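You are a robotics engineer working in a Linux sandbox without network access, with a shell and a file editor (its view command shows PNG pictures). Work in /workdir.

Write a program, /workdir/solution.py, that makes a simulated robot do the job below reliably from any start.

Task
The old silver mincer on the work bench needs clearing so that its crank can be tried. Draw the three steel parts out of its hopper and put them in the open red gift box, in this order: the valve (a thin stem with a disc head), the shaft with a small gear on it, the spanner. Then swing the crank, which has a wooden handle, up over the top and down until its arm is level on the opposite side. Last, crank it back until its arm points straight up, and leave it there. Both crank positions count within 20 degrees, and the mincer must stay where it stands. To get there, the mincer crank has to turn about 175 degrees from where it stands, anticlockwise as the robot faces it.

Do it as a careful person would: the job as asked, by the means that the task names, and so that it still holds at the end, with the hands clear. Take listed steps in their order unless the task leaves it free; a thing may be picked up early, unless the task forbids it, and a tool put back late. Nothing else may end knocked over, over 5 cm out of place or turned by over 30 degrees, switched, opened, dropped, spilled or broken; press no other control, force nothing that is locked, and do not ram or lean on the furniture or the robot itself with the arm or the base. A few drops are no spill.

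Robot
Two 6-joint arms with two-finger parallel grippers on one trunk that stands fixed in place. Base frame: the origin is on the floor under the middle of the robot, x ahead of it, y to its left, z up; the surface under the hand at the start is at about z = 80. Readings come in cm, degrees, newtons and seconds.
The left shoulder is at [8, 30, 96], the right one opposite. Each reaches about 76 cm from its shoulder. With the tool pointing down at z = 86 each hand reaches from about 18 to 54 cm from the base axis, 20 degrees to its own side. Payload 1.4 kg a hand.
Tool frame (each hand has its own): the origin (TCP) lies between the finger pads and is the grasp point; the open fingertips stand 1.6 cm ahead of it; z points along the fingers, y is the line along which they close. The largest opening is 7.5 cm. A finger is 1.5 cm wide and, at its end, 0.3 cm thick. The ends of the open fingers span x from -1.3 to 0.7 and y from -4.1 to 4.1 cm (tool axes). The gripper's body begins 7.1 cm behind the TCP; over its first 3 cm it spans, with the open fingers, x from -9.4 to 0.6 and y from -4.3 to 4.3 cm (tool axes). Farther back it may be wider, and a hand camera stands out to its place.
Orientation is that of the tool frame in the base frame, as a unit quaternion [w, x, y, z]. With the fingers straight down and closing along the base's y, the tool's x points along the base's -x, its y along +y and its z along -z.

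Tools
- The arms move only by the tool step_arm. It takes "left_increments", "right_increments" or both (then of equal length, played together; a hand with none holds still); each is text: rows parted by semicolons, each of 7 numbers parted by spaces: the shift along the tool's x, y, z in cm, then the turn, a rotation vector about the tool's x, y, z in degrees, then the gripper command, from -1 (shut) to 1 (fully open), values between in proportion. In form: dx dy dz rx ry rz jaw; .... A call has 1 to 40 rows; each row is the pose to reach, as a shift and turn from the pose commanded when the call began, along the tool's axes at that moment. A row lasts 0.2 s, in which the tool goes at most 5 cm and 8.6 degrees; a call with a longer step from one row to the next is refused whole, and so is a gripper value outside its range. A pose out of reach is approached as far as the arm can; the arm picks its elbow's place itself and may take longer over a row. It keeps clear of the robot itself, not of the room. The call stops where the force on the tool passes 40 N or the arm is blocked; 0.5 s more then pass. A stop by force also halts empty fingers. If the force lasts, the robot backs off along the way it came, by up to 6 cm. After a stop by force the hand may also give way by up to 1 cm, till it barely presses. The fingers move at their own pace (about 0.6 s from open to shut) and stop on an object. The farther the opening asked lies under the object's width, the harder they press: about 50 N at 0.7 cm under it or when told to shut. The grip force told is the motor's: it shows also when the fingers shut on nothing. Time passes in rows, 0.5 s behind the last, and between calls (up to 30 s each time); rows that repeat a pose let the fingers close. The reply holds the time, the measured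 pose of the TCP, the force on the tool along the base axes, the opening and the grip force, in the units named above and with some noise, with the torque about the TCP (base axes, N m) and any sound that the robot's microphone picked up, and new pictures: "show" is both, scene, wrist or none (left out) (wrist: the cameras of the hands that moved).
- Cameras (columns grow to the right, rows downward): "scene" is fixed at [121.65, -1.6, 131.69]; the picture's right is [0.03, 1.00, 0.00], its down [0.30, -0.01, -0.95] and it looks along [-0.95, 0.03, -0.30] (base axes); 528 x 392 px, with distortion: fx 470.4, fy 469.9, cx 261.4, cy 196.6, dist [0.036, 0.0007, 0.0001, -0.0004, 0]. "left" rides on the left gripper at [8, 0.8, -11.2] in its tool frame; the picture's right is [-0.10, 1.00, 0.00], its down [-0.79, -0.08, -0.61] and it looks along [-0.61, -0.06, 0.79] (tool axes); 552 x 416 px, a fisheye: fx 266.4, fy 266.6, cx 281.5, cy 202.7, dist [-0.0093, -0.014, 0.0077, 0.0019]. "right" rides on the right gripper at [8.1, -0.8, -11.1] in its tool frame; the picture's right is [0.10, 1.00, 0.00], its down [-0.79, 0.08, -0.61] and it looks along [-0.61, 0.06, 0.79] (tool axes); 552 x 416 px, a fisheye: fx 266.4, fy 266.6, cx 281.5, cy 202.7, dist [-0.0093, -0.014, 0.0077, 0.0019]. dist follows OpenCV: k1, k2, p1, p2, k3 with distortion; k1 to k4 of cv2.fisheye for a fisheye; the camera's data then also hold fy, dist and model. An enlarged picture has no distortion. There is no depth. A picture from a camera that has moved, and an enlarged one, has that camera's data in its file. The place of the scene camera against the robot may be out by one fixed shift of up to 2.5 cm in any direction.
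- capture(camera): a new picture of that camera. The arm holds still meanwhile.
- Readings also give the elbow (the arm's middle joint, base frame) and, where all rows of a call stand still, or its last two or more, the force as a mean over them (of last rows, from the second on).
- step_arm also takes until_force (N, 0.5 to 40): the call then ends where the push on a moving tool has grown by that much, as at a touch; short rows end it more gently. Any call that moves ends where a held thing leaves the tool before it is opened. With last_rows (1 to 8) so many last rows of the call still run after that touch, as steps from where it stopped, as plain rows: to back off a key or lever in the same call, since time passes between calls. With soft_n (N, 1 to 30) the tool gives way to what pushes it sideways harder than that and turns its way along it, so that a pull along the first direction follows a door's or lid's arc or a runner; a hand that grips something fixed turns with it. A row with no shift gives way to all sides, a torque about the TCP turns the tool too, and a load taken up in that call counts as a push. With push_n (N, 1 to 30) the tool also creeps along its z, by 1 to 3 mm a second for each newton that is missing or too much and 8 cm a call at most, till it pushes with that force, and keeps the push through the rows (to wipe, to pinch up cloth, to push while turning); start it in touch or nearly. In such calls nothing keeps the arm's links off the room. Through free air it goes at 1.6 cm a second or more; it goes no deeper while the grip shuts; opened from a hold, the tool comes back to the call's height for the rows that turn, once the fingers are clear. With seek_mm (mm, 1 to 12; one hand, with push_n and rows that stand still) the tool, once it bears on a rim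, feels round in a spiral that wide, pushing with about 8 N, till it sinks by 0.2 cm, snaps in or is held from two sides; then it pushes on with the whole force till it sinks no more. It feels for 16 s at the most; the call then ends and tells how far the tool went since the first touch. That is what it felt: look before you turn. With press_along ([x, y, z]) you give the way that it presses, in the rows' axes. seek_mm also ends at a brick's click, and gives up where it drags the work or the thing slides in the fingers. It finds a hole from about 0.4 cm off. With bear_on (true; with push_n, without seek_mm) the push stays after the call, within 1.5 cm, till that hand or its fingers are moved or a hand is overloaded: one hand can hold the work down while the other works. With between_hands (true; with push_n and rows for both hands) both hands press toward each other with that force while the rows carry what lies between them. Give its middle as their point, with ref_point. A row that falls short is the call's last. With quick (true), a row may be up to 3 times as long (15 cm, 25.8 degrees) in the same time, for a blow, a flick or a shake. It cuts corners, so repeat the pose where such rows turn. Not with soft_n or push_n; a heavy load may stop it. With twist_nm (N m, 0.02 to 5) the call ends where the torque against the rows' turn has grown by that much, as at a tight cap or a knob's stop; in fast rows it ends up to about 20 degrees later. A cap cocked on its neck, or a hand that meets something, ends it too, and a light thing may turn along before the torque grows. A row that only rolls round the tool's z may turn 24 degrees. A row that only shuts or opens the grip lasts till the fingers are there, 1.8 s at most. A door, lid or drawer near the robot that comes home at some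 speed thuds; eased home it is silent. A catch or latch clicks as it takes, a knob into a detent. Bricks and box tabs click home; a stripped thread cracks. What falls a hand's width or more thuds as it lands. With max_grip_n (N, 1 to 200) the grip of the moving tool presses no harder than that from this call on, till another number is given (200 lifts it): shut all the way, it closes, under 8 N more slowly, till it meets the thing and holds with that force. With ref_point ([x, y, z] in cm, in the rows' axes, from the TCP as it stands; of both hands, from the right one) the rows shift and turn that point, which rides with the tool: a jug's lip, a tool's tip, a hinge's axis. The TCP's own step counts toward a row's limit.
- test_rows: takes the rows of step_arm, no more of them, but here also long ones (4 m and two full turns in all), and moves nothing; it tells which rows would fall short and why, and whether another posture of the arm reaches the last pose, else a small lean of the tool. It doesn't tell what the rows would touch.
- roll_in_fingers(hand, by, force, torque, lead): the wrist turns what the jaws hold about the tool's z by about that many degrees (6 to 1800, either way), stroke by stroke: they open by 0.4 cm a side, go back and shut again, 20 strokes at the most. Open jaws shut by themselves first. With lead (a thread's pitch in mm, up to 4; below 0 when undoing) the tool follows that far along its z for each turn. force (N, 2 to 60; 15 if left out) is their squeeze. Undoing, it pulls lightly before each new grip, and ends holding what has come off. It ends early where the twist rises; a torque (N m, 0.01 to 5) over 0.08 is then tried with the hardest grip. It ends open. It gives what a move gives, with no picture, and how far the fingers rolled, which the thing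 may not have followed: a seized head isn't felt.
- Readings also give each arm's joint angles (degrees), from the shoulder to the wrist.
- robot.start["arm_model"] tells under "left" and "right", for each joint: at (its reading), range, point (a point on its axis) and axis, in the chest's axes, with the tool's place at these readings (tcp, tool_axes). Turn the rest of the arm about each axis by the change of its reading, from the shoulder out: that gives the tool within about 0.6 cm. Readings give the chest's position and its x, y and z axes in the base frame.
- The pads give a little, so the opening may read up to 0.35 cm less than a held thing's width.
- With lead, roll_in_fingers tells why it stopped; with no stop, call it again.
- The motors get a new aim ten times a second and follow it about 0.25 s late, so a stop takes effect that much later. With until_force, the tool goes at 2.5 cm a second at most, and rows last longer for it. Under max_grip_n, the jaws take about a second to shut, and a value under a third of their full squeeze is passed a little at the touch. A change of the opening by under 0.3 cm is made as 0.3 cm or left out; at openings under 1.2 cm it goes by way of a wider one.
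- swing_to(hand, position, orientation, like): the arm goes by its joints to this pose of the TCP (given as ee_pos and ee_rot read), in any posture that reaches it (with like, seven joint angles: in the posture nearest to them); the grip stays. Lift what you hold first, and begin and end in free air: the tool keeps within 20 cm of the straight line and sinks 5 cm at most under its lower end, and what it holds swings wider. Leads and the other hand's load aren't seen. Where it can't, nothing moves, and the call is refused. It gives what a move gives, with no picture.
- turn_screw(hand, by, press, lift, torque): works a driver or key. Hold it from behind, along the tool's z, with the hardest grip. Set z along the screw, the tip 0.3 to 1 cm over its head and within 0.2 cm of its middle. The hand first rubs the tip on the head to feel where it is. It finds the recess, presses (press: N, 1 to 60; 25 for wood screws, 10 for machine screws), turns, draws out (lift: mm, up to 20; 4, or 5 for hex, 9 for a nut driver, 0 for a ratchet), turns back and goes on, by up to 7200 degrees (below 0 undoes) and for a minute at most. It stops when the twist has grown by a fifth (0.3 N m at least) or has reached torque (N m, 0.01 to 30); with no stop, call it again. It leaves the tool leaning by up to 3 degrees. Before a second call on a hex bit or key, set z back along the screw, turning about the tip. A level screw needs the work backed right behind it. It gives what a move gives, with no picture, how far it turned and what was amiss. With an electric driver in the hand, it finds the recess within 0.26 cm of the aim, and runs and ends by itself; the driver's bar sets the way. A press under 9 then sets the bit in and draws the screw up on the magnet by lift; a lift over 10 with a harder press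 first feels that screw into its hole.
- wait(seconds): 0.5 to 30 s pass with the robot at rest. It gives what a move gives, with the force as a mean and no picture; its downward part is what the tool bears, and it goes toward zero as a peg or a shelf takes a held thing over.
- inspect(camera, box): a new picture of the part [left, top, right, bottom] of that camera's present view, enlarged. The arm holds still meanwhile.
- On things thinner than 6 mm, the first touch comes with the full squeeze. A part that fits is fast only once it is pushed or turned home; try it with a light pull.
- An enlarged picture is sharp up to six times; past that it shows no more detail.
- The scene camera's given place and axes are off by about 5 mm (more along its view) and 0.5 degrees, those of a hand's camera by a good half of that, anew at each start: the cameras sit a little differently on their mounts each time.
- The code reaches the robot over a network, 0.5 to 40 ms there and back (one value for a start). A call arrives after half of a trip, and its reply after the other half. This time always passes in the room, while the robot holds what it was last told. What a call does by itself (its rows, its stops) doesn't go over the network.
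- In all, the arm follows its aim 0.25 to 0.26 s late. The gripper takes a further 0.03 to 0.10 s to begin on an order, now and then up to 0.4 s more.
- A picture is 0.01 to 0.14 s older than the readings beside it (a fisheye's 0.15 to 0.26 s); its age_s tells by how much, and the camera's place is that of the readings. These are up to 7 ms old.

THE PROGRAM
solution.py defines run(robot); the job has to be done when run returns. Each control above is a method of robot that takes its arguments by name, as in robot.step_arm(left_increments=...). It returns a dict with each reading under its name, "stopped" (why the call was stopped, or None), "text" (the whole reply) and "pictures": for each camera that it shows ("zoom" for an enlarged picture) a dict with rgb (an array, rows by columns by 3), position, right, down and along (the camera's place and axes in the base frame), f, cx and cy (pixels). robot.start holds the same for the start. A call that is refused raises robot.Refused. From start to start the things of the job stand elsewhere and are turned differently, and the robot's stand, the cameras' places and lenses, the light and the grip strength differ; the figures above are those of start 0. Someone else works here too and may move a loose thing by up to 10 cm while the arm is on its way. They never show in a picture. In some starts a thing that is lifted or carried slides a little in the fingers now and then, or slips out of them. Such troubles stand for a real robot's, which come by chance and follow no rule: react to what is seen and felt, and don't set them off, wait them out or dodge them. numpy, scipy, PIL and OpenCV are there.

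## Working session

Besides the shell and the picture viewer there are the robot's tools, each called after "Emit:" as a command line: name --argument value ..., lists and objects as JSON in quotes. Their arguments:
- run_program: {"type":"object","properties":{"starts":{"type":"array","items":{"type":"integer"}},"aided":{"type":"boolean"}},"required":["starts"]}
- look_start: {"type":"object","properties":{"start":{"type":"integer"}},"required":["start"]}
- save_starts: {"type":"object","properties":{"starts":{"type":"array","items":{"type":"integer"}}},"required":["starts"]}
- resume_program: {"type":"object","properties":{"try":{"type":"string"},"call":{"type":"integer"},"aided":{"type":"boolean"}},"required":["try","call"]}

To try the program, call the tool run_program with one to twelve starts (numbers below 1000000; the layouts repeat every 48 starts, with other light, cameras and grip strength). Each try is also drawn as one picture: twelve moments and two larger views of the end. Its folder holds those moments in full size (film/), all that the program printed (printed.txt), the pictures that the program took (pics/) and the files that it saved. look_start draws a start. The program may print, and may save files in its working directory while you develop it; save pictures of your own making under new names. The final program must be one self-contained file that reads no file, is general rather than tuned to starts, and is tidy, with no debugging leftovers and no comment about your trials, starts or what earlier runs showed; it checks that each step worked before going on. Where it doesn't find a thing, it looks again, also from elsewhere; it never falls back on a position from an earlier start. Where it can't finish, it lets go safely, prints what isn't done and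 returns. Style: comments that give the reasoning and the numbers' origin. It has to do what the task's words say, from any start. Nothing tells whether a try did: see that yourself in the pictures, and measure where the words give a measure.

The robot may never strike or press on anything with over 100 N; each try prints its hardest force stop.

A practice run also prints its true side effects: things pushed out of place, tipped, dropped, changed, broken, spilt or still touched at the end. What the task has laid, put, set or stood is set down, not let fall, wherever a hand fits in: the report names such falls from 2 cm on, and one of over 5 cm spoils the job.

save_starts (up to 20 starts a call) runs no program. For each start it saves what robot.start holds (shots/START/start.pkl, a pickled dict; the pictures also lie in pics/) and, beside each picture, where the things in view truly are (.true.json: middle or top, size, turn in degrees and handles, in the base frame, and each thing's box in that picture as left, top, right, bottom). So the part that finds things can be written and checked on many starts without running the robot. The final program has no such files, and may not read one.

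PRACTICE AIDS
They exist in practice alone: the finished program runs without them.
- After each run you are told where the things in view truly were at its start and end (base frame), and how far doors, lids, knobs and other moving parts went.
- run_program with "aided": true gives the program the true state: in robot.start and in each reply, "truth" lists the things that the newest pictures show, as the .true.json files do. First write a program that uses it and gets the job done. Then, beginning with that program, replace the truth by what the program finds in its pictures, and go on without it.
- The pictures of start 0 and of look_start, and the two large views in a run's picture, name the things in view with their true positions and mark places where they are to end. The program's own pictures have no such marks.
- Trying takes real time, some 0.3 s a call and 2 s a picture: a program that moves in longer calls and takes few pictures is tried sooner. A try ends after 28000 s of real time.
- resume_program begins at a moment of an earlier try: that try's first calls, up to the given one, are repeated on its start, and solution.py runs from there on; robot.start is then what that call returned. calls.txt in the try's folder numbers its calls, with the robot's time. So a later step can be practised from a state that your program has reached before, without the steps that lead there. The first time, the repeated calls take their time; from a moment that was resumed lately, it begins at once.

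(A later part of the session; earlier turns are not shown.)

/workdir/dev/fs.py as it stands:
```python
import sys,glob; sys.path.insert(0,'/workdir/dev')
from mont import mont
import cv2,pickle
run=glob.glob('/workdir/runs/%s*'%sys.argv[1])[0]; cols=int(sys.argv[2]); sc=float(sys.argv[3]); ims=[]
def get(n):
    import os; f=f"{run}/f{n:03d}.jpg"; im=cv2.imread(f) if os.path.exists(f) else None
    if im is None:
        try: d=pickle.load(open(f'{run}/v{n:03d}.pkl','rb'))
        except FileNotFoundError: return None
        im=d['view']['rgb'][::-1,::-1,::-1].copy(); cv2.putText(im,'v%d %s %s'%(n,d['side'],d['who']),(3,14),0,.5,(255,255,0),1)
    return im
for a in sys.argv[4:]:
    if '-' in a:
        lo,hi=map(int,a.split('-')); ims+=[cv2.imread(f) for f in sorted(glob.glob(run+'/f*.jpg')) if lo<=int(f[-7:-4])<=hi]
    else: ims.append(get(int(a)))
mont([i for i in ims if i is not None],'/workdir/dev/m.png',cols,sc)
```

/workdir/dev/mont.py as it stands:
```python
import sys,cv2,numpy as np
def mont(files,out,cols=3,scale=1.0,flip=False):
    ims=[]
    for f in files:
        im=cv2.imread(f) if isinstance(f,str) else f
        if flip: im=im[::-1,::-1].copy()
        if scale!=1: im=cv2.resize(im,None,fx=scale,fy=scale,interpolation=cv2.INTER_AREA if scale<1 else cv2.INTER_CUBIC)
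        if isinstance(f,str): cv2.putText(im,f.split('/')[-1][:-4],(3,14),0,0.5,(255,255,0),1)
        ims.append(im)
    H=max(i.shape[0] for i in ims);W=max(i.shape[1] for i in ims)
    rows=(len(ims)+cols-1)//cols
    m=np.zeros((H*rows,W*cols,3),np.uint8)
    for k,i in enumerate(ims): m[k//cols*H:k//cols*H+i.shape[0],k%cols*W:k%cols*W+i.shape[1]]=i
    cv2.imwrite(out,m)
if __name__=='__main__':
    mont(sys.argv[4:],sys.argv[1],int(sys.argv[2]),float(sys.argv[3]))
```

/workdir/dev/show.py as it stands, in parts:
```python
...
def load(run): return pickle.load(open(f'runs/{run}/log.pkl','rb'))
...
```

```bash
cd /workdir && python dev/sm.py 025 | grep -v "see_mincer\|see_held" | sed 's/| swing.*//' ; for r in runs/025*; do echo -n "${r:14} "; grep "see_held" $r/log.txt | awk '{printf "%s:%d ", substr($5,3),$(NF-1)} NR%11==0{printf "| "}' | cut -c1-220; echo -n "     "; grep -h "NOTE measure" $r/log.txt | tr -d '[]' | awk '{printf "%s,%s/%s  ", $4,$5,$7}'; echo; done
```

```text
== 025_start117
    find_crank 5.4 4.8 44.3 90.6 | laying 0.85 0.82 0.75 0.69 0.71 0.68 | descend -0.0 -0.1 0.1 0.5 0.5 0.3 | see_near_end 0.002 0.002 0.052 | dist #49:50 #86:20 #87:14 #123:18 | search_floor True True True 
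== 025_start119
   252.9 HEARD ['heard: thud']
    find_crank 5.6 6.3 37.9 89.9 | laying -inf 0.61 0.63 -inf 0.75 0.79 -0.07 0.63 0.64 | descend -0.5 0.1 0.0 -1.0 -0.3 0.5 | see_near_end 0.002 0.006 0.026 | dist #49:45 #86:26 #87:28 #123:14 | search_floor True True False 
    see_near_end 23(#83 chi0) 30(#120 chi2)
== 025_start122
   85.0 move right descend [ 62.13 -40.45  88.98] err [ 0.96 -0.11  2.79] 4.5 slack 0.3
   88.2 move right descend [ 62.13 -40.43  87.54] err [ 0.65 -0.11  2.11] 3.3 slack 0.5
   88.9 move right descend [ 62.11 -40.45  89.65] err [-0.69  0.08 -1.9 ] 3.0 slack 0.1
    find_crank 5.5 5.9 45.4 90.1 | laying 0.85 0.83 0.81 0.82 0.74 0.78 0.76 | descend -0.5 0.6 -0.1 0.3 -0.1 -0.5 | see_near_end 0.001 0.002 0.011 | dist #49:26 #84:21 #85:15 | search_floor True True False 
    see_crank 50(#152 chi22)
== 025_start123
    find_crank 6.8 6.4 33.8 91.7 | laying 0.88 0.83 0.8 0.75 0.84 0.8 | descend -0.0 -0.1 -0.0 -0.0 0.0 0.1 | see_near_end 0.006 0.005 0.026 | dist #47:35 #117:18 | search_floor True False True 
    see_near_end 32(#114 chi3)
== 025_start124
   260.8 REACH ['cage_handle', 'g', 'lift_crank', 'grip'] [ 39.54  36.37  69.95  26.95 -45.16   1.65] ["n't take that pose from this posture; short by 0.0 cm and 3.0 degrees)"]
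    find_crank 5.2 5.9 32.9 91.2 | laying 0.88 0.86 0.84 0.81 0.77 0.75 | descend -0.2 0.2 -0.1 -0.2 -0.2 0.3 | see_near_end 0.003 0.003 0.009 | dist #47:41 #48:12 #82:18 | search_floor True True False 
== 025_start125
    find_crank 5.4 6.3 28.2 91.6 | laying 0.88 0.87 0.78 0.78 0.78 0.75 | descend 0.1 0.3 0.3 0.0 -0.1 0.1 | see_near_end 0.008 0.003 0.007 | dist #47:51 #82:15 | search_floor True False False 
== 025_start126
    find_crank 5.6 4.9 37.0 91.4 | laying 0.73 0.81 0.75 0.7 0.74 0.64 | descend 0.3 -0.1 0.2 0.2 -0.6 -0.0 | see_near_end 0.001 0.002 0.005 | dist #49:45 #86:24 #87:22 #123:21 | search_floor True True True 
== 025_start136
    find_crank 5.6 5.2 37.8 90.5 | laying -0.05 0.61 0.61 0.61 -inf 0.69 0.69 0.29 0.59 0.61 | descend 0.0 0.3 -0.3 0.0 0.1 0.1 | see_near_end 0.001 0.0 0.004 | dist #52:51 #89:26 #90:22 #126:16 | search_floor True True False 
    find_mincer 32(#4 chi1)
117 54:10 60:5 62:6 62:10 58:1 49:1 55:3 60:3 56:7 43:3 62:0 | 43:8 60:2 42:13 67:16 50:0 46:3 53:1 43:11 46:11 59:9 56:5 | 46:10 60:21 54:5 68:8 61:1 43:9 56:9 47:6 54:7 58:5 55:0 | 
     -0.06,0.18/0.3  -0.37,-0.01/-1.54  -0.11,-0.04/-0.66  
119 44:8 56:4 60:7 37:0 64:1 53:3 53:3 58:15 47:3 45:2 64:1 | 31:2 47:13 29:29 35:5 48:0 31:7 44:25 30:38 38:4 43:7 54:7 | 42:7 54:33 46:23 60:7 63:3 41:2 49:5 50:27 48:8 48:2 58:1 | 
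     0.34,0.05/0.33  0.62,0.25/-0.57  0.29,-0.18/-0.72  
122 54:6 61:3 64:1 57:7 65:0 57:5 54:2 62:4 48:0 50:2 65:1 | 37:5 58:1 41:10 58:3 50:1 40:2 52:1 44:9 51:15 50:4 61:4 | 52:14 58:25 45:10 58:13 61:0 48:8 54:3 53:12 53:1 64:9 62:0 | 
     -0.22,0.17/0.4  -0.34,0.15/0.12  -0.02,-0.25/-0.63  
123 51:3 57:1 64:2 58:12 59:0 51:3 54:8 53:2 52:0 49:1 61:2 | 39:8 54:1 39:12 69:6 48:0 40:3 52:3 38:4 46:11 52:3 58:4 | 41:4 55:2 44:3 67:13 61:1 43:4 56:7 48:12 44:18 55:11 60:4 | 
     -0.24,-0.03/0.27  -0.29,-0.03/0.1  -0.34,-0.45/-0.81  
124 49:4 65:2 52:2 59:22 61:1 52:0 59:5 57:2 54:5 45:6 60:0 | 38:5 58:2 33:13 54:11 49:1 41:2 51:2 38:8 46:8 55:3 59:3 | 49:16 61:35 56:13 54:7 63:1 43:5 57:6 55:15 46:1 52:2 61:2 | 
     -0.12,-0.02/0.99  -0.26,-0.1/-1.49  -0.18,-0.01/-0.64  
125 50:3 57:3 60:5 59:3 64:0 54:1 58:5 59:1 58:13 49:4 64:0 | 37:26 61:3 40:17 61:25 37:0 46:4 60:4 44:17 50:11 64:5 58:3 | 43:2 64:3 52:17 65:7 62:2 52:3 58:8 56:9 52:5 46:3 61:1 | 
     -0.11,-0.1/0.33  -0.3,-0.46/0.32  -0.21,-0.19/-1.22  
126 51:2 60:6 61:5 63:8 62:1 47:2 60:3 61:4 50:3 47:0 61:0 | 42:13 56:2 42:9 57:8 50:1 46:3 60:5 43:8 48:8 54:5 59:5 | 48:11 59:33 56:19 54:4 62:2 45:2 55:5 55:12 52:0 52:1 61:1 | 
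     -0.,0.19/0.42  -0.29,-0.27/-0.15  -0.14,0.1/-0.24  
136 41:5 54:10 54:18 01:0 59:2 42:16 58:3 58:7 45:1 40:5 64:4 | 33:4 47:25 16:15 58:11 46:0 36:16 39:22 14:7 47:5 49:1 49:3 | 45:4 56:24 54:23 61:17 63:4 43:6 49:23 54:35 42:6 50:1 55:0 | 
     0.29,0.21/0.32  0.03,0.05/-0.29  0.24,0.01/0.13  
```

```bash
cd /workdir && grep -n "HEARD" -B16 -A8 runs/025_start119/log.txt | grep -v "  move" | cut -c1-160; python - <<'E'
import pickle,glob,numpy as np
for f in sorted(glob.glob('/workdir/runs/025_start119/v*.pkl'))[-22:-8]:
    d=pickle.load(open(f,'rb')); print(f[-8:],d['who'],[(k[:6],v['centre'],v.get('tilt'),v['foot_top_z']) for k,v in d['truth'].items()])
E
ls dev; python dev/fs.py 025_start119 4 0.6 117-126
```

```text
372-     246.3 r n2 p [ 54.94 -19.17  91.5 ] w 0.22/0.0 g 60 F [8.  2.6 1. ] lead [-0.28 -0.13 -2.99  0.81  0.37 -0.4 ]  
374-     247.0 r n1 p [ 55.54 -19.01  92.69] w 0.22/0.0 g 60 F [-3.3 -0.2 -3.2] lead [-0.2  -0.48 -2.06  0.01 -0.01 -0.26]  
376-     248.1 r n3 p [ 55.44 -19.27  91.38] w 0.22/0.0 g 60 F [-4.5 -1.4 -0.7] lead [-0.13  0.76 -1.36  0.02 -0.27  0.21]  
378-     249.2 r n3 p [ 55.24 -19.27  89.53] w 0.22/0.0 g 60 F [-10.8  -3.   -2.2] lead [ 0.15  0.45 -0.81 -0.72 -0.19  0.17]  
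380-     250.2 r n2 p [ 55.49 -19.    88.2 ] w 0.22/0.0 g 60 F [8.1 1.  0. ] lead [ 0.15 -1.6   0.26 -1.57  0.22 -0.11]  
382-     251.1 r n2 p [ 55.6  -19.22  87.29] w 0.22/0.0 g 60 F [-4.5 -1.3 -1. ] lead [ 0.27 -0.4  -1.18 -1.03 -0.95  0.7 ]  
384-     251.9 r n1 p [ 55.95 -19.1   87.16] w 0.22/0.0 g 60 F [-11.6  -3.6   0.5] lead [ 0.2   1.31 -2.13 -0.42 -0.99  0.49]  
386-NOTE descend 0.5
387-     252.9 r n1 p [ 56.32 -19.2   87.25] w 1.42/1.4 g 0 F [-4.  -0.8  0. ] lead [ 0.27  1.28 -2.05  0.33 -0.59  0.56]  ['heard: thud']
388:HEARD ['heard: thud']
389-     256.0 r n13 p [ 55.23 -18.94 101.82] w 1.42/1.4 g 0 F [7.2 2.4 4.1] lead [ 0.13  0.12 -0.2  -0.12  0.09 -0.2 ]  
390-> search_floor spanner
391-DIST 123 0.14 [ 58.33 -18.05  81.04]
392-  fit 123 search_part q 0.50 n 144 score 50 d [ 0.28 -0.03 -0.02] [ 0.41  0.52 -0.22] chi 0.4 (0.8s)
393-DIST 124 0.00 [ 58.91 -18.87  81.08]
394-  fit 124 search_part q 0.37 n 114 score 24 d [ 0.85 -0.85  0.02] [ 0.62  0.22 -0.92] chi 2.6 (0.2s)
395-NOTE search_floor (False, array([ 0.56, -3.3 ,  4.87]))
396-     259.6 r n1 p [ 55.12 -18.88 101.68] w 0.00/0.0 g 44 F [-6.7 -2.7 -3.3] lead [ 0.09  0.08 -0.35 -0.28 -0.1  -0.06]  
v111.pkl see_near_end [('engine', [58.5, -18.8, 81.4], 82, [78.6, 84.2]), ('pinion', [57.4, -14.7, 81.6], 90, [79.9, 83.2]), ('old sp', [59.7, 3.6, 110.0], 55, [106.2, 113.8])]
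v113.pkl check_box [('engine', [58.5, -18.8, 81.4], 82, [78.6, 84.2]), ('pinion', [57.4, -14.7, 81.6], 90, [79.9, 83.2]), ('old sp', [55.1, -18.3, 100.7], 118, [97.4, 104.1])]
v116.pkl check_box [('engine', [58.5, -18.8, 81.4], 82, [78.6, 84.2]), ('pinion', [57.4, -14.7, 81.6], 90, [79.9, 83.2]), ('old sp', [58.9, -17.8, 94.0], 124, [90.3, 97.8])]
v119.pkl see_near_end [('engine', [58.5, -18.8, 81.4], 82, [78.6, 84.2]), ('pinion', [57.4, -14.7, 81.6], 90, [79.9, 83.2]), ('old sp', [59.0, -17.8, 94.3], 123, [90.6, 98.0])]
v121.pkl search_part [('engine', [60.7, -18.7, 81.4], 82, [78.6, 84.2]), ('pinion', [57.9, -14.8, 81.6], 90, [79.9, 83.2]), ('old sp', [58.9, -17.5, 80.6], 90, [80.4, 80.8])]
v122.pkl search_part [('engine', [60.7, -18.7, 81.4], 82, [78.6, 84.2]), ('pinion', [57.9, -14.8, 81.6], 90, [79.9, 83.2]), ('old sp', [58.9, -17.5, 80.6], 90, [80.4, 80.8])]
v125.pkl check_mincer [('engine', [60.7, -18.7, 81.4], 82, [78.6, 84.2]), ('pinion', [57.9, -14.8, 81.6], 90, [79.9, 83.2]), ('old sp', [58.9, -17.5, 80.6], 90, [80.4, 80.8])]
v127.pkl find_crank [('engine', [60.7, -18.7, 81.4], 82, [78.6, 84.2]), ('pinion', [57.9, -14.8, 81.6], 90, [79.9, 83.2]), ('old sp', [58.9, -17.5, 80.6], 90, [80.4, 80.8])]
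v129.pkl come_to_handle [('engine', [60.7, -18.7, 81.4], 82, [78.6, 84.2]), ('pinion', [57.9, -14.8, 81.6], 90, [79.9, 83.2]), ('old sp', [58.9, -17.5, 80.6], 90, [80.4, 80.8])]
v131.pkl come_to_handle [('engine', [60.7, -18.7, 81.4], 82, [78.6, 84.2]), ('pinion', [57.9, -14.8, 81.6], 90, [79.9, 83.2]), ('old sp', [58.9, -17.5, 80.6], 90, [80.4, 80.8])]
v133.pkl find_crank [('engine', [60.7, -18.7, 81.4], 82, [78.6, 84.2]), ('pinion', [57.9, -14.8, 81.6], 90, [79.9, 83.2]), ('old sp', [58.9, -17.5, 80.6], 90, [80.4, 80.8])]
v135.pkl come_to_handle [('engine', [60.7, -18.7, 81.4], 82, [78.6, 84.2]), ('pinion', [57.9, -14.8, 81.6], 90, [79.9, 83.2]), ('old sp', [58.9, -17.5, 80.6], 90, [80.4, 80.8])]
v137.pkl come_to_handle [('engine', [60.7, -18.7, 81.4], 82, [78.6, 84.2]), ('pinion', [57.9, -14.8, 81.6], 90, [79.9, 83.2]), ('old sp', [58.9, -17.5, 80.6], 90, [80.4, 80.8])]
v139.pkl push_crank [('engine', [60.7, -18.7, 81.4], 82, [78.6, 84.2]), ('pinion', [57.9, -14.8, 81.6], 90, [79.9, 83.2]), ('old sp', [58.9, -17.5, 80.6], 90, [80.4, 80.8])]
arm.py
ba.py
base.py
build.sh
c1.py
e1.py
e2.py
e3.py
e4.py
e5.py
e6.py
fs.py
grid.py
h1.py
handerr.pkl
k1.py
lib.py
m.png
m1.png
m2.png
mk.sh
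model.py
model2.py
mont.py
par.pkl
r1.py
r9.py
rect.py
scenes0.png
scenes1.png
scenes2.png
shift.pkl
show.py
sm.py
solution_011.py
t1.py
t2.py
t3.py
t4.py
t5.py
t6.py
t7.py
t8.py
tri.py
u1.py
u2.py
u3.py
u4.py
u5.py
u6.py
u7.py
u8.py
u9.py
vis.py
x_draw.py
x_head.py
x_slip.py
```

View /workdir/dev/m.png

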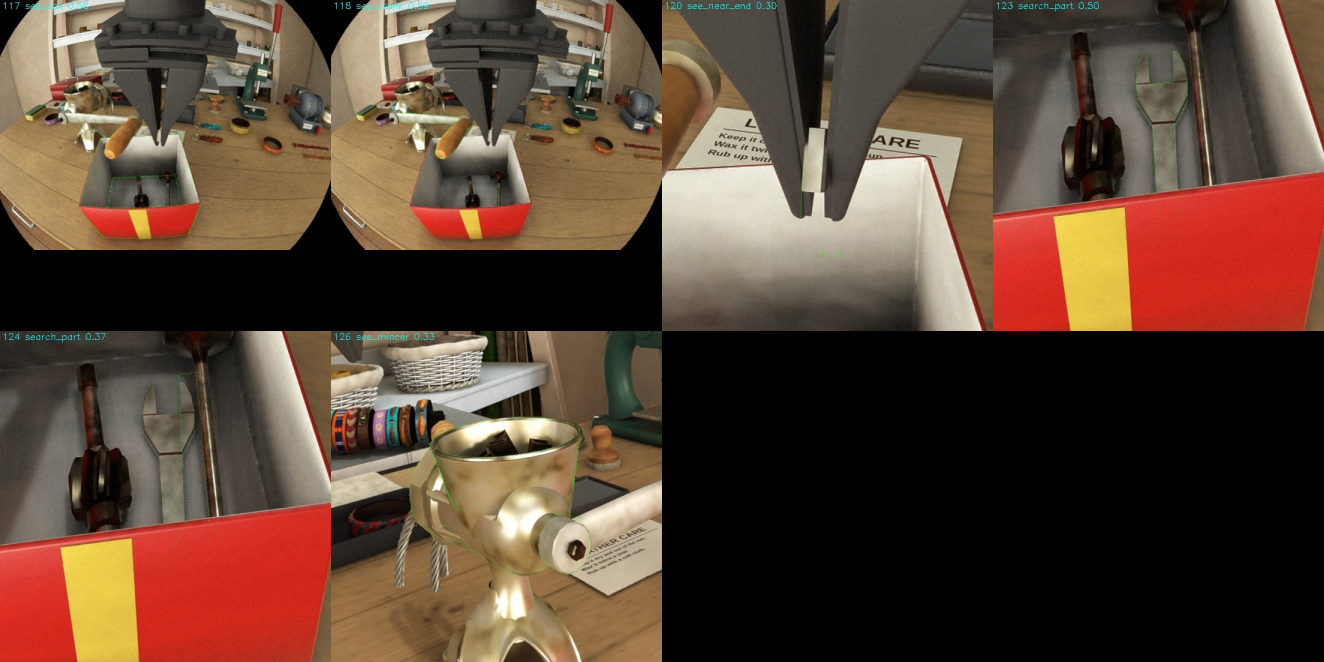

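```bash
cd /workdir && wc -l src/*.py && cat dev/mk.sh && cat src/a_geometry.py src/b_vision.py
```

```text
  159 src/a_geometry.py
  208 src/b_vision.py
  108 src/c_things.py
  291 src/d_arms.py
  219 src/e_plan.py
  316 src/f_scene.py
  417 src/g_job.py
   83 src/z_debug.py
 1801 total
#!/bin/bash
cd /workdir; cat src/[a-y]_*.py src/z_debug.py "$@" > solution.py
from functools import partial
from itertools import product

import cv2
import numpy as np
from numpy.linalg import inv, norm
from scipy.spatial import ConvexHull
from scipy.spatial.transform import Rotation

# ------------------------------------------------------------------ geometry
# Lengths are in cm and angles in degrees; a pose is a 4 x 4 matrix.

X, Y, Z = np.eye(3)


def unit(v):
    return v / (norm(v, axis=-1, keepdims=True) + 1e-12)


def rot(axis, degrees):
    return Rotation.from_rotvec(unit(axis) * np.radians(degrees)).as_matrix()


def turn_of(R):
    """The rotation vector of R, in degrees."""
    return np.degrees(Rotation.from_matrix(R).as_rotvec())


def pose(position=(0, 0, 0), R=np.eye(3)):
    T = np.eye(4)
    T[:3, :3], T[:3, 3] = R, position
    return T


def apply(T, points):
    return np.asarray(points, float) @ T[:3, :3].T + T[:3, 3]


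def shifted(T, by):
    return pose(by) @ T


def backed(T, distance):
    """The tool pose T, drawn back along its fingers."""
    return T @ pose([0, 0, -distance])


def nudged(T, d, centre):
    """T turned by the rotation vector d[3:] (radians) about centre and shifted by d[:3]."""
    R = Rotation.from_rotvec(d[3:]).as_matrix()
    return pose(centre + d[:3] - R @ centre, R) @ T


def nudge_between(A, B, centre):
    """The nudge about centre that takes A to B."""
    E = B @ inv(A)
    return np.r_[apply(E, centre) - centre, np.radians(turn_of(E[:3, :3]))]


def spread(shift, turn, centre, pivot=None, axes=np.eye(3)):
    """Covariance of a nudge about centre, from standard deviations along and about axes through pivot."""
    lever = np.zeros(3) if pivot is None else centre - pivot
    A = np.block([[axes, np.cross(axes.T, lever).T], [np.zeros((3, 3)), axes]])
    return A @ np.diag(np.r_[shift * np.ones(3), np.radians(turn) * np.ones(3)] ** 2) @ A.T


def line(A, B, step, turn=6.0):
    """Poses on the straight way from A to B, without A."""
    by = turn_of(A[:3, :3].T @ B[:3, :3])
    shift = B[:3, 3] - A[:3, 3]
    n = int(max(1, np.ceil(norm(shift) / step), np.ceil(norm(by) / turn)))
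    return [pose(A[:3, 3] + shift * k / n, A[:3, :3] @ rot(by, norm(by) * k / n)) for k in range(1, n + 1)]


def pointing(heading, tilt, roll=0):
    """Tool axes with the fingers tilted up from straight down (90 is level) toward a heading."""
    return rot(Z, heading) @ rot(Y, -tilt) @ np.diag([-1.0, 1.0, -1.0]) @ rot(Z, roll)


def bearing(start, end):
    """The heading from one point to another."""
    return np.degrees(np.arctan2(end[1] - start[1], end[0] - start[0]))


def lathe(profile, sides=12):
    """Corners of a body of revolution about z, from (z, radius) pairs."""
    angles = np.arange(sides) * 2 * np.pi / sides
    grow = 2 / (1 + np.cos(np.pi / sides))  # so that the polygon is as wide as the circle on average
    return np.array([[grow * r * np.cos(a), grow * r * np.sin(a), z] for z, r in profile for a in angles])


def plate(outline, thickness):
    """Corners of a plate in the yz plane, from (z, y) pairs."""
    return np.array([[x, y, z] for z, y in outline for x in (-thickness / 2, thickness / 2)])


def block(low, high):
    return np.array([[x, y, z] for x in (low[0], high[0]) for y in (low[1], high[1]) for z in (low[2], high[2])])


def placed(T, pieces):
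    return [apply(T, piece) for piece in pieces]


class Shape:
    """A union of convex pieces, each given by its corners. Below the height cut, its outline isn't the thing's."""

    def __init__(self, pieces, cut=-np.inf):
        self.pieces, self.cut = pieces, cut
        self.corners = np.vstack(pieces)
        self.faces, edges = [], []
        for corners in pieces:
            hull = ConvexHull(corners)
            planes = hull.equations
            self.faces.append(planes[np.unique(planes.round(4), axis=0, return_index=True)[1]])
            for i, (triangle, neighbours) in enumerate(zip(hull.simplices, hull.neighbors)):
                for k, j in enumerate(neighbours):
                    if j > i and planes[i, :3] @ planes[j, :3] < 0.99999:
                        a, b = np.delete(triangle, k)
                        edges.append([corners[a], corners[b], planes[i, :3], planes[j, :3]])
        self.edges = np.array(edges)  # two ends and the normals of the two faces

    def first_hit(self, eye, rays):
        """How far each ray from eye goes until it meets the shape."""
        nearest = np.full(len(rays), np.inf)
        for planes in self.faces:
            slope = rays @ planes[:, :3].T
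            t = -(planes[:, :3] @ eye + planes[:, 3]) / np.where(np.abs(slope) < 1e-9, 1e-9, slope)
            enter, leave = np.where(slope < 0, t, 0).max(1), np.where(slope >= 0, t, np.inf).min(1)
            nearest = np.where(enter < leave, np.minimum(nearest, enter), nearest)
        return nearest

    def distance(self, points):
        """A lower bound of each point's distance from the shape, negative inside."""
        return np.min([(points @ planes[:, :3].T + planes[:, 3]).max(-1) for planes in self.faces], axis=0)

    def wire(self, step):
        """Points along all edges, about step apart."""
        points = np.vstack([np.linspace(a, b, 2 + int(norm(b - a) / step)) for a, b, _, _ in self.edges])
        return points[np.unique((2 * points / step).round(), axis=0, return_index=True)[1]]

    def outline(self, eye, step):
        """Points on the pieces' outlines as seen from eye, step radians apart, and their directions."""
        a, b, n1, n2 = self.edges.transpose(1, 0, 2)
        rim = ((eye - a) * n1).sum(1) * ((eye - a) * n2).sum(1) < 0
        a, b, outward = a[rim], b[rim], (n1 + n2)[rim]
        lengths = norm(unit(b - eye) - unit(a - eye), axis=1)
        ends = np.cumsum(lengths)
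        at = np.arange(step / 2, ends[-1], step)
        i = np.searchsorted(ends, at)
        points = b[i] + (a - b)[i] * ((ends[i] - at) / lengths[i])[:, None]
        along = unit((b - a)[i])
        aside = unit(np.cross(along, points - eye))
        aside *= np.sign((aside * outward[i]).sum(1))[:, None]
        # An outline shows only where the eye sees past it, which also drops the seams between pieces.
        free = self.first_hit(eye, unit(points + 0.05 * aside - eye)) > norm(points - eye, axis=1) + 0.4
        return points[free], along[free]


# -------------------------------------------------------------------- vision
# Bare steel takes the colour of whatever it mirrors, so things are found by their outlines: a shape's
# outline is laid over the picture's edges and moved until the two agree.

BINS = 12  # edge directions, 15 degrees apart


class View:
    """A picture with its camera; correction moves the camera from where it is read to where it is."""

    def __init__(self, picture, correction=np.eye(4)):
        axes = np.array([picture["right"], picture["down"], picture["along"]], float).T
        self.pose = correction @ pose(picture["position"], Rotation.from_matrix(axes).as_matrix())
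        self.rgb = picture["rgb"]
        self.shades = blurred(np.log(self.rgb.astype(np.float32) + 25), 0.9)  # steps in these don't depend on the light
        self.focal = np.array([picture["f"], picture.get("fy", picture["f"])])
        self.centre = np.array([picture["cx"], picture["cy"]])
        self.fisheye = picture.get("model") == "fisheye"
        terms = picture.get("dist", [0, 0])[:4 if self.fisheye else 2]
        self.distortion = np.r_[terms[::-1], 1]  # a polynomial in the squared radius
        self.maps = {}

    @property
    def eye(self):
        return self.pose[:3, 3]

    def project(self, points):
        local = (points - self.eye) @ self.pose[:3, :3]
        off, depth = norm(local[..., :2], axis=-1, keepdims=True) + 1e-9, local[..., 2:]
        r = np.arctan2(off, depth) if self.fisheye else off / np.maximum(depth, 0.01)
        r = r * np.polyval(self.distortion, np.minimum(r * r, 2))
        return self.centre + self.focal * local[..., :2] / off * r

    def rays(self, pixels):
        flat = (np.asarray(pixels, float) - self.centre) / self.focal
        r = off = norm(flat, axis=-1, keepdims=True) + 1e-9
        for _ in range(6):
            r = off / np.polyval(self.distortion, r * r)
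        angle = r if self.fisheye else np.arctan(r)
        return np.concatenate([flat / off * np.sin(angle), np.cos(angle)], -1) @ self.pose[:3, :3].T

    def on_level(self, pixels, height):
        """Where the pixels' rays meet a level plane; rays that don't go down end far away."""
        rays = self.rays(pixels)
        return self.eye + rays * (height - self.eye[2]) / np.minimum(rays[..., 2:], -1e-3)

    def shows(self, pixels):
        return ((pixels > 2) & (pixels < np.array(self.rgb.shape[1::-1]) - 3)).all(-1)

    def read(self, image, pixels, *layer):
        """The image's values at the pixels, zero outside."""
        column, row = np.moveaxis(np.rint(pixels).astype(int), -1, 0)
        height, width = self.rgb.shape[:2]
        return image[(*layer, row.clip(0, height - 1), column.clip(0, width - 1))] * self.shows(pixels)

    def thin_edges(self):
        """Edge strength from 0 to 1 for each direction, whatever the light and the grain."""
        grey = self.shades.mean(2, keepdims=True)
        image = grey + 2 * (self.shades - grey)  # colour steps count double, as shadows make none
        gx, gy = cv2.Sobel(image, -1, 1, 0) / 8, cv2.Sobel(image, -1, 0, 1) / 8
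        xx, yy, xy = (blurred(term.mean(2), 0.6) for term in (gx * gx, gy * gy, gx * gy))
        slope, angle = np.sqrt(np.hypot(xx - yy, 2 * xy)), np.arctan2(2 * xy, xx - yy) / 2
        rows, columns = np.indices(slope.shape, dtype=np.float32)
        before, after = (cv2.remap(slope, columns + k * np.cos(angle), rows + k * np.sin(angle), cv2.INTER_LINEAR)
                         for k in (-1, 1))
        grain = max(0.008, 2 * np.median(slope))
        strength = slope ** 2 / (slope ** 2 + grain ** 2 + 0.5 * blurred(slope ** 2, 4))
        strength *= (slope >= before) & (slope > after)
        return np.float32([strength * np.maximum(np.cos(2 * (angle - k * np.pi / BINS)), 0) ** 4
                           for k in range(BINS)])

    def edges(self, blur=0.7):
        """The edges, widened by blur pixels. Wide ones lose their local mean, so that clutter earns nothing."""
        if not self.maps:
            self.maps[0] = self.thin_edges()
        if blur not in self.maps:
            layers = [np.minimum(blurred(layer, blur) * blur * np.sqrt(2 * np.pi), 1) for layer in self.maps[0]]
            if blur > 1:
                layers = [layer - 0.7 * blurred(layer, 4 * blur) for layer in layers]
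            self.maps[blur] = np.float32(layers)
        return self.maps[blur]

    def clear_of(self, points, screens):
        """Which points no screen, a (shape, pose) pair, hides."""
        clear = np.ones(len(points), bool)
        for shape, T in screens:
            eye, local = apply(inv(T), self.eye), apply(inv(T), points)
            clear &= shape.first_hit(eye, unit(local - eye)) > norm(local - eye, axis=1)
        return clear

    def open_pixels(self, level, screens):
        """A mask of the pixels whose rays pass the screens down to a level."""
        rows, columns = np.indices(self.rgb.shape[:2])[:, 2::4, 2::4]
        clear = self.clear_of(self.on_level(np.stack([columns, rows], -1).reshape(-1, 2), level), screens)
        return cv2.resize(np.uint8(clear.reshape(rows.shape)), self.rgb.shape[1::-1], interpolation=cv2.INTER_NEAREST)


def blurred(image, sigma):
    return cv2.GaussianBlur(image, (0, 0), sigma)


class Match:
    """A shape's outline in a view, at the pose guess nudged by d about centre."""

    def __init__(self, view, shape, guess, centre, screens, d):
        self.view, self.shape, self.guess, self.centre, self.screens, self.d = view, shape, guess, centre, screens, d
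        self.points = self.along = self.covariance = self.quality = self.score = self.count = None

    @property
    def pose(self):
        return nudged(self.guess, self.d, self.centre)

    def sample(self, spacing):
        T = self.pose
        points, along = self.shape.outline(apply(inv(T), self.view.eye), spacing / self.view.focal[0])
        clear = self.view.clear_of(apply(T, points), self.screens) & (points[:, 2] > self.shape.cut)
        self.points, self.along = points[clear], along[clear]

    def trace(self):
        """The outline's points in the room and in the picture, their normals and those normals' bins."""
        T = self.pose
        points = apply(T, self.points)
        pixels = self.view.project(points)
        normals = unit(self.view.project(apply(T, self.points + 0.01 * self.along)) - pixels)[:, ::-1] * [1, -1]
        bins = np.rint(np.arctan2(normals[:, 1], normals[:, 0]) / np.pi * BINS).astype(int) % BINS
        return points, pixels, normals, bins

    def across(self, steps):
        """The edge strength on short lines across the outline."""
        _, pixels, normals, bins = self.trace()
        return self.view.read(self.view.edges(), pixels[:, None] + steps[:, None] * normals[:, None], bins[:, None])

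    def refine(self, prior, reaches):
        """Gauss-Newton steps that draw each point to the edges within some pixels' reach of it."""
        self.sample(4)
        for reach in reaches:
            points, pixels, normals, _ = self.trace()
            slide = np.stack([((self.view.project(points + 0.01 * axis) - pixels) * normals).sum(1) / 0.01
                              for axis in np.eye(3)], 1)
            J = np.hstack([slide, np.cross(points - self.centre - self.d[:3], slide)])
            step = 0.5 if reach < 2 else 1
            steps = np.arange(-np.ceil(3 * reach), np.ceil(3 * reach) + 0.1, step)
            pull = self.across(steps) ** 2 * np.exp(-steps ** 2 / (2 * reach ** 2)) * step
            total = pull.sum(1)
            weighted = J.T * total / (total + 0.15) / (4 + reach ** 2)  # a clear edge is good to 2 px
            self.covariance = inv(weighted @ J + prior)
            # The window shortens every offset by about a quarter, which the 1.3 makes up for.
            self.d = self.d + self.covariance @ (1.3 * weighted @ (pull @ steps / (total + 1e-9)) - prior @ self.d)
        found = self.across(np.array([-1.0, 0, 1])).max(1).sum()
        self.count = self.view.shows(self.trace()[1]).sum()
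        self.quality = found / max(self.count, 1)
        self.score = found - 0.15 * self.count - self.d @ prior @ self.d / 2  # clutter alone gives 0.15 a point

    def distinctness(self):
        """How well a steel part stands out: its edges' strength times the square of its contrast, for the worse of
        its wide and its slim stretch. Wood grain has edges but no contrast, and a rim has no wide stretch."""
        points, pixels, normals, _ = self.trace()
        aside = 0.13 * self.view.focal[0] / norm(points - self.view.eye, axis=1, keepdims=True) * normals  # 1.3 mm
        shades, colours = np.moveaxis(self.view.shades, 2, 0), np.arange(3)[:, None]
        step = np.abs(self.view.read(shades, pixels + aside, colours) - self.view.read(shades, pixels - aside, colours))
        contrast = np.minimum(step.max(0) / 0.4, 1) * self.view.shows(pixels + aside) * self.view.shows(pixels - aside)
        edges, wide = self.across(np.array([-1.0, 0, 1])).max(1), norm(self.points[:, :2], axis=1) > 0.7
        return min(edges[on].mean() * contrast[on].mean() ** 2 if on.sum() > 12 else 0 for on in (wide, ~wide))


def fit(view, shape, guess, centre, doubt, screens=(), draws=4000, finalists=8):
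    """The best Match near guess; doubt is the covariance of the nudge about centre."""
    prior, blur = inv(doubt), 4 if view.focal[0] < 500 else 7
    rough = Match(view, shape, guess, centre, screens, np.zeros(6))
    rough.sample(7)
    points, _, _, bins = rough.trace()
    rng = np.random.default_rng(0)  # some draws go far afield, in case the guess is worse than it is thought to be
    nudges = rng.multivariate_normal(np.zeros(6), doubt, draws) * rng.uniform(0.8, 2, (draws, 1))
    scores = np.concatenate([
        view.read(view.edges(blur), view.project(points + d[..., :3] + np.cross(d[..., 3:], points - centre)),
                  bins).sum(1) for d in np.array_split(nudges[:, None], 1 + draws // 500)])
    scores -= ((nudges @ prior) * nudges).sum(1) / 2
    spots, chosen = view.project(centre + nudges[:, :3]), []
    for i in np.argsort(-scores)[:400]:  # no more than four finalists to a spot, so that rivals get their turn
        if len(chosen) < finalists and sum(norm(spots[i] - spots[j]) < 2 * blur for j in chosen) < 4:
            chosen.append(i)
    matches = [Match(view, shape, guess, centre, screens, nudges[i]) for i in chosen]
    for match in matches:
        match.refine(prior, [blur] * 3 + [0.7 * blur] * 3)
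        match.refine(prior, [2.5, 2.5, 2, 2, 1.5, 1.5, 1.2, 1.2])
    return max(matches, key=lambda match: match.score)


def likeliest(view, shape, poses, screens, count=10):
    """Of very many poses of a slender shape, each seen about along its x, those that agree best with the edges.
    Their ends lie 1.5 cm apart at least."""
    points, along = shape.outline(-100 * X, 0.005)
    edges = view.edges(3) * view.open_pixels(poses[:, 2, 3].mean(), screens)
    scores = []
    for T in np.array_split(poses, 1 + len(poses) // 1000):
        turned = T[:, :3, :3].transpose(0, 2, 1)
        at = points @ turned + T[:, None, :3, 3]
        pixels = view.project(at)
        way = view.project(at + 0.01 * along @ turned) - pixels
        bins = np.rint(np.arctan2(way[..., 1], way[..., 0]) / np.pi * BINS + BINS / 2).astype(int) % BINS
        scores.extend(view.read(edges, pixels, bins).sum(1))
    ends, chosen = np.array([[0, 0, 5, 1], [0, 0, -5, 1]]).T, []
    for T in poses[np.argsort(scores)[::-1][:1000]]:
        if len(chosen) < count and all(norm((T - other) @ ends, axis=0).max() > 1.5 for other in chosen):
            chosen.append(T)
    return chosen
```

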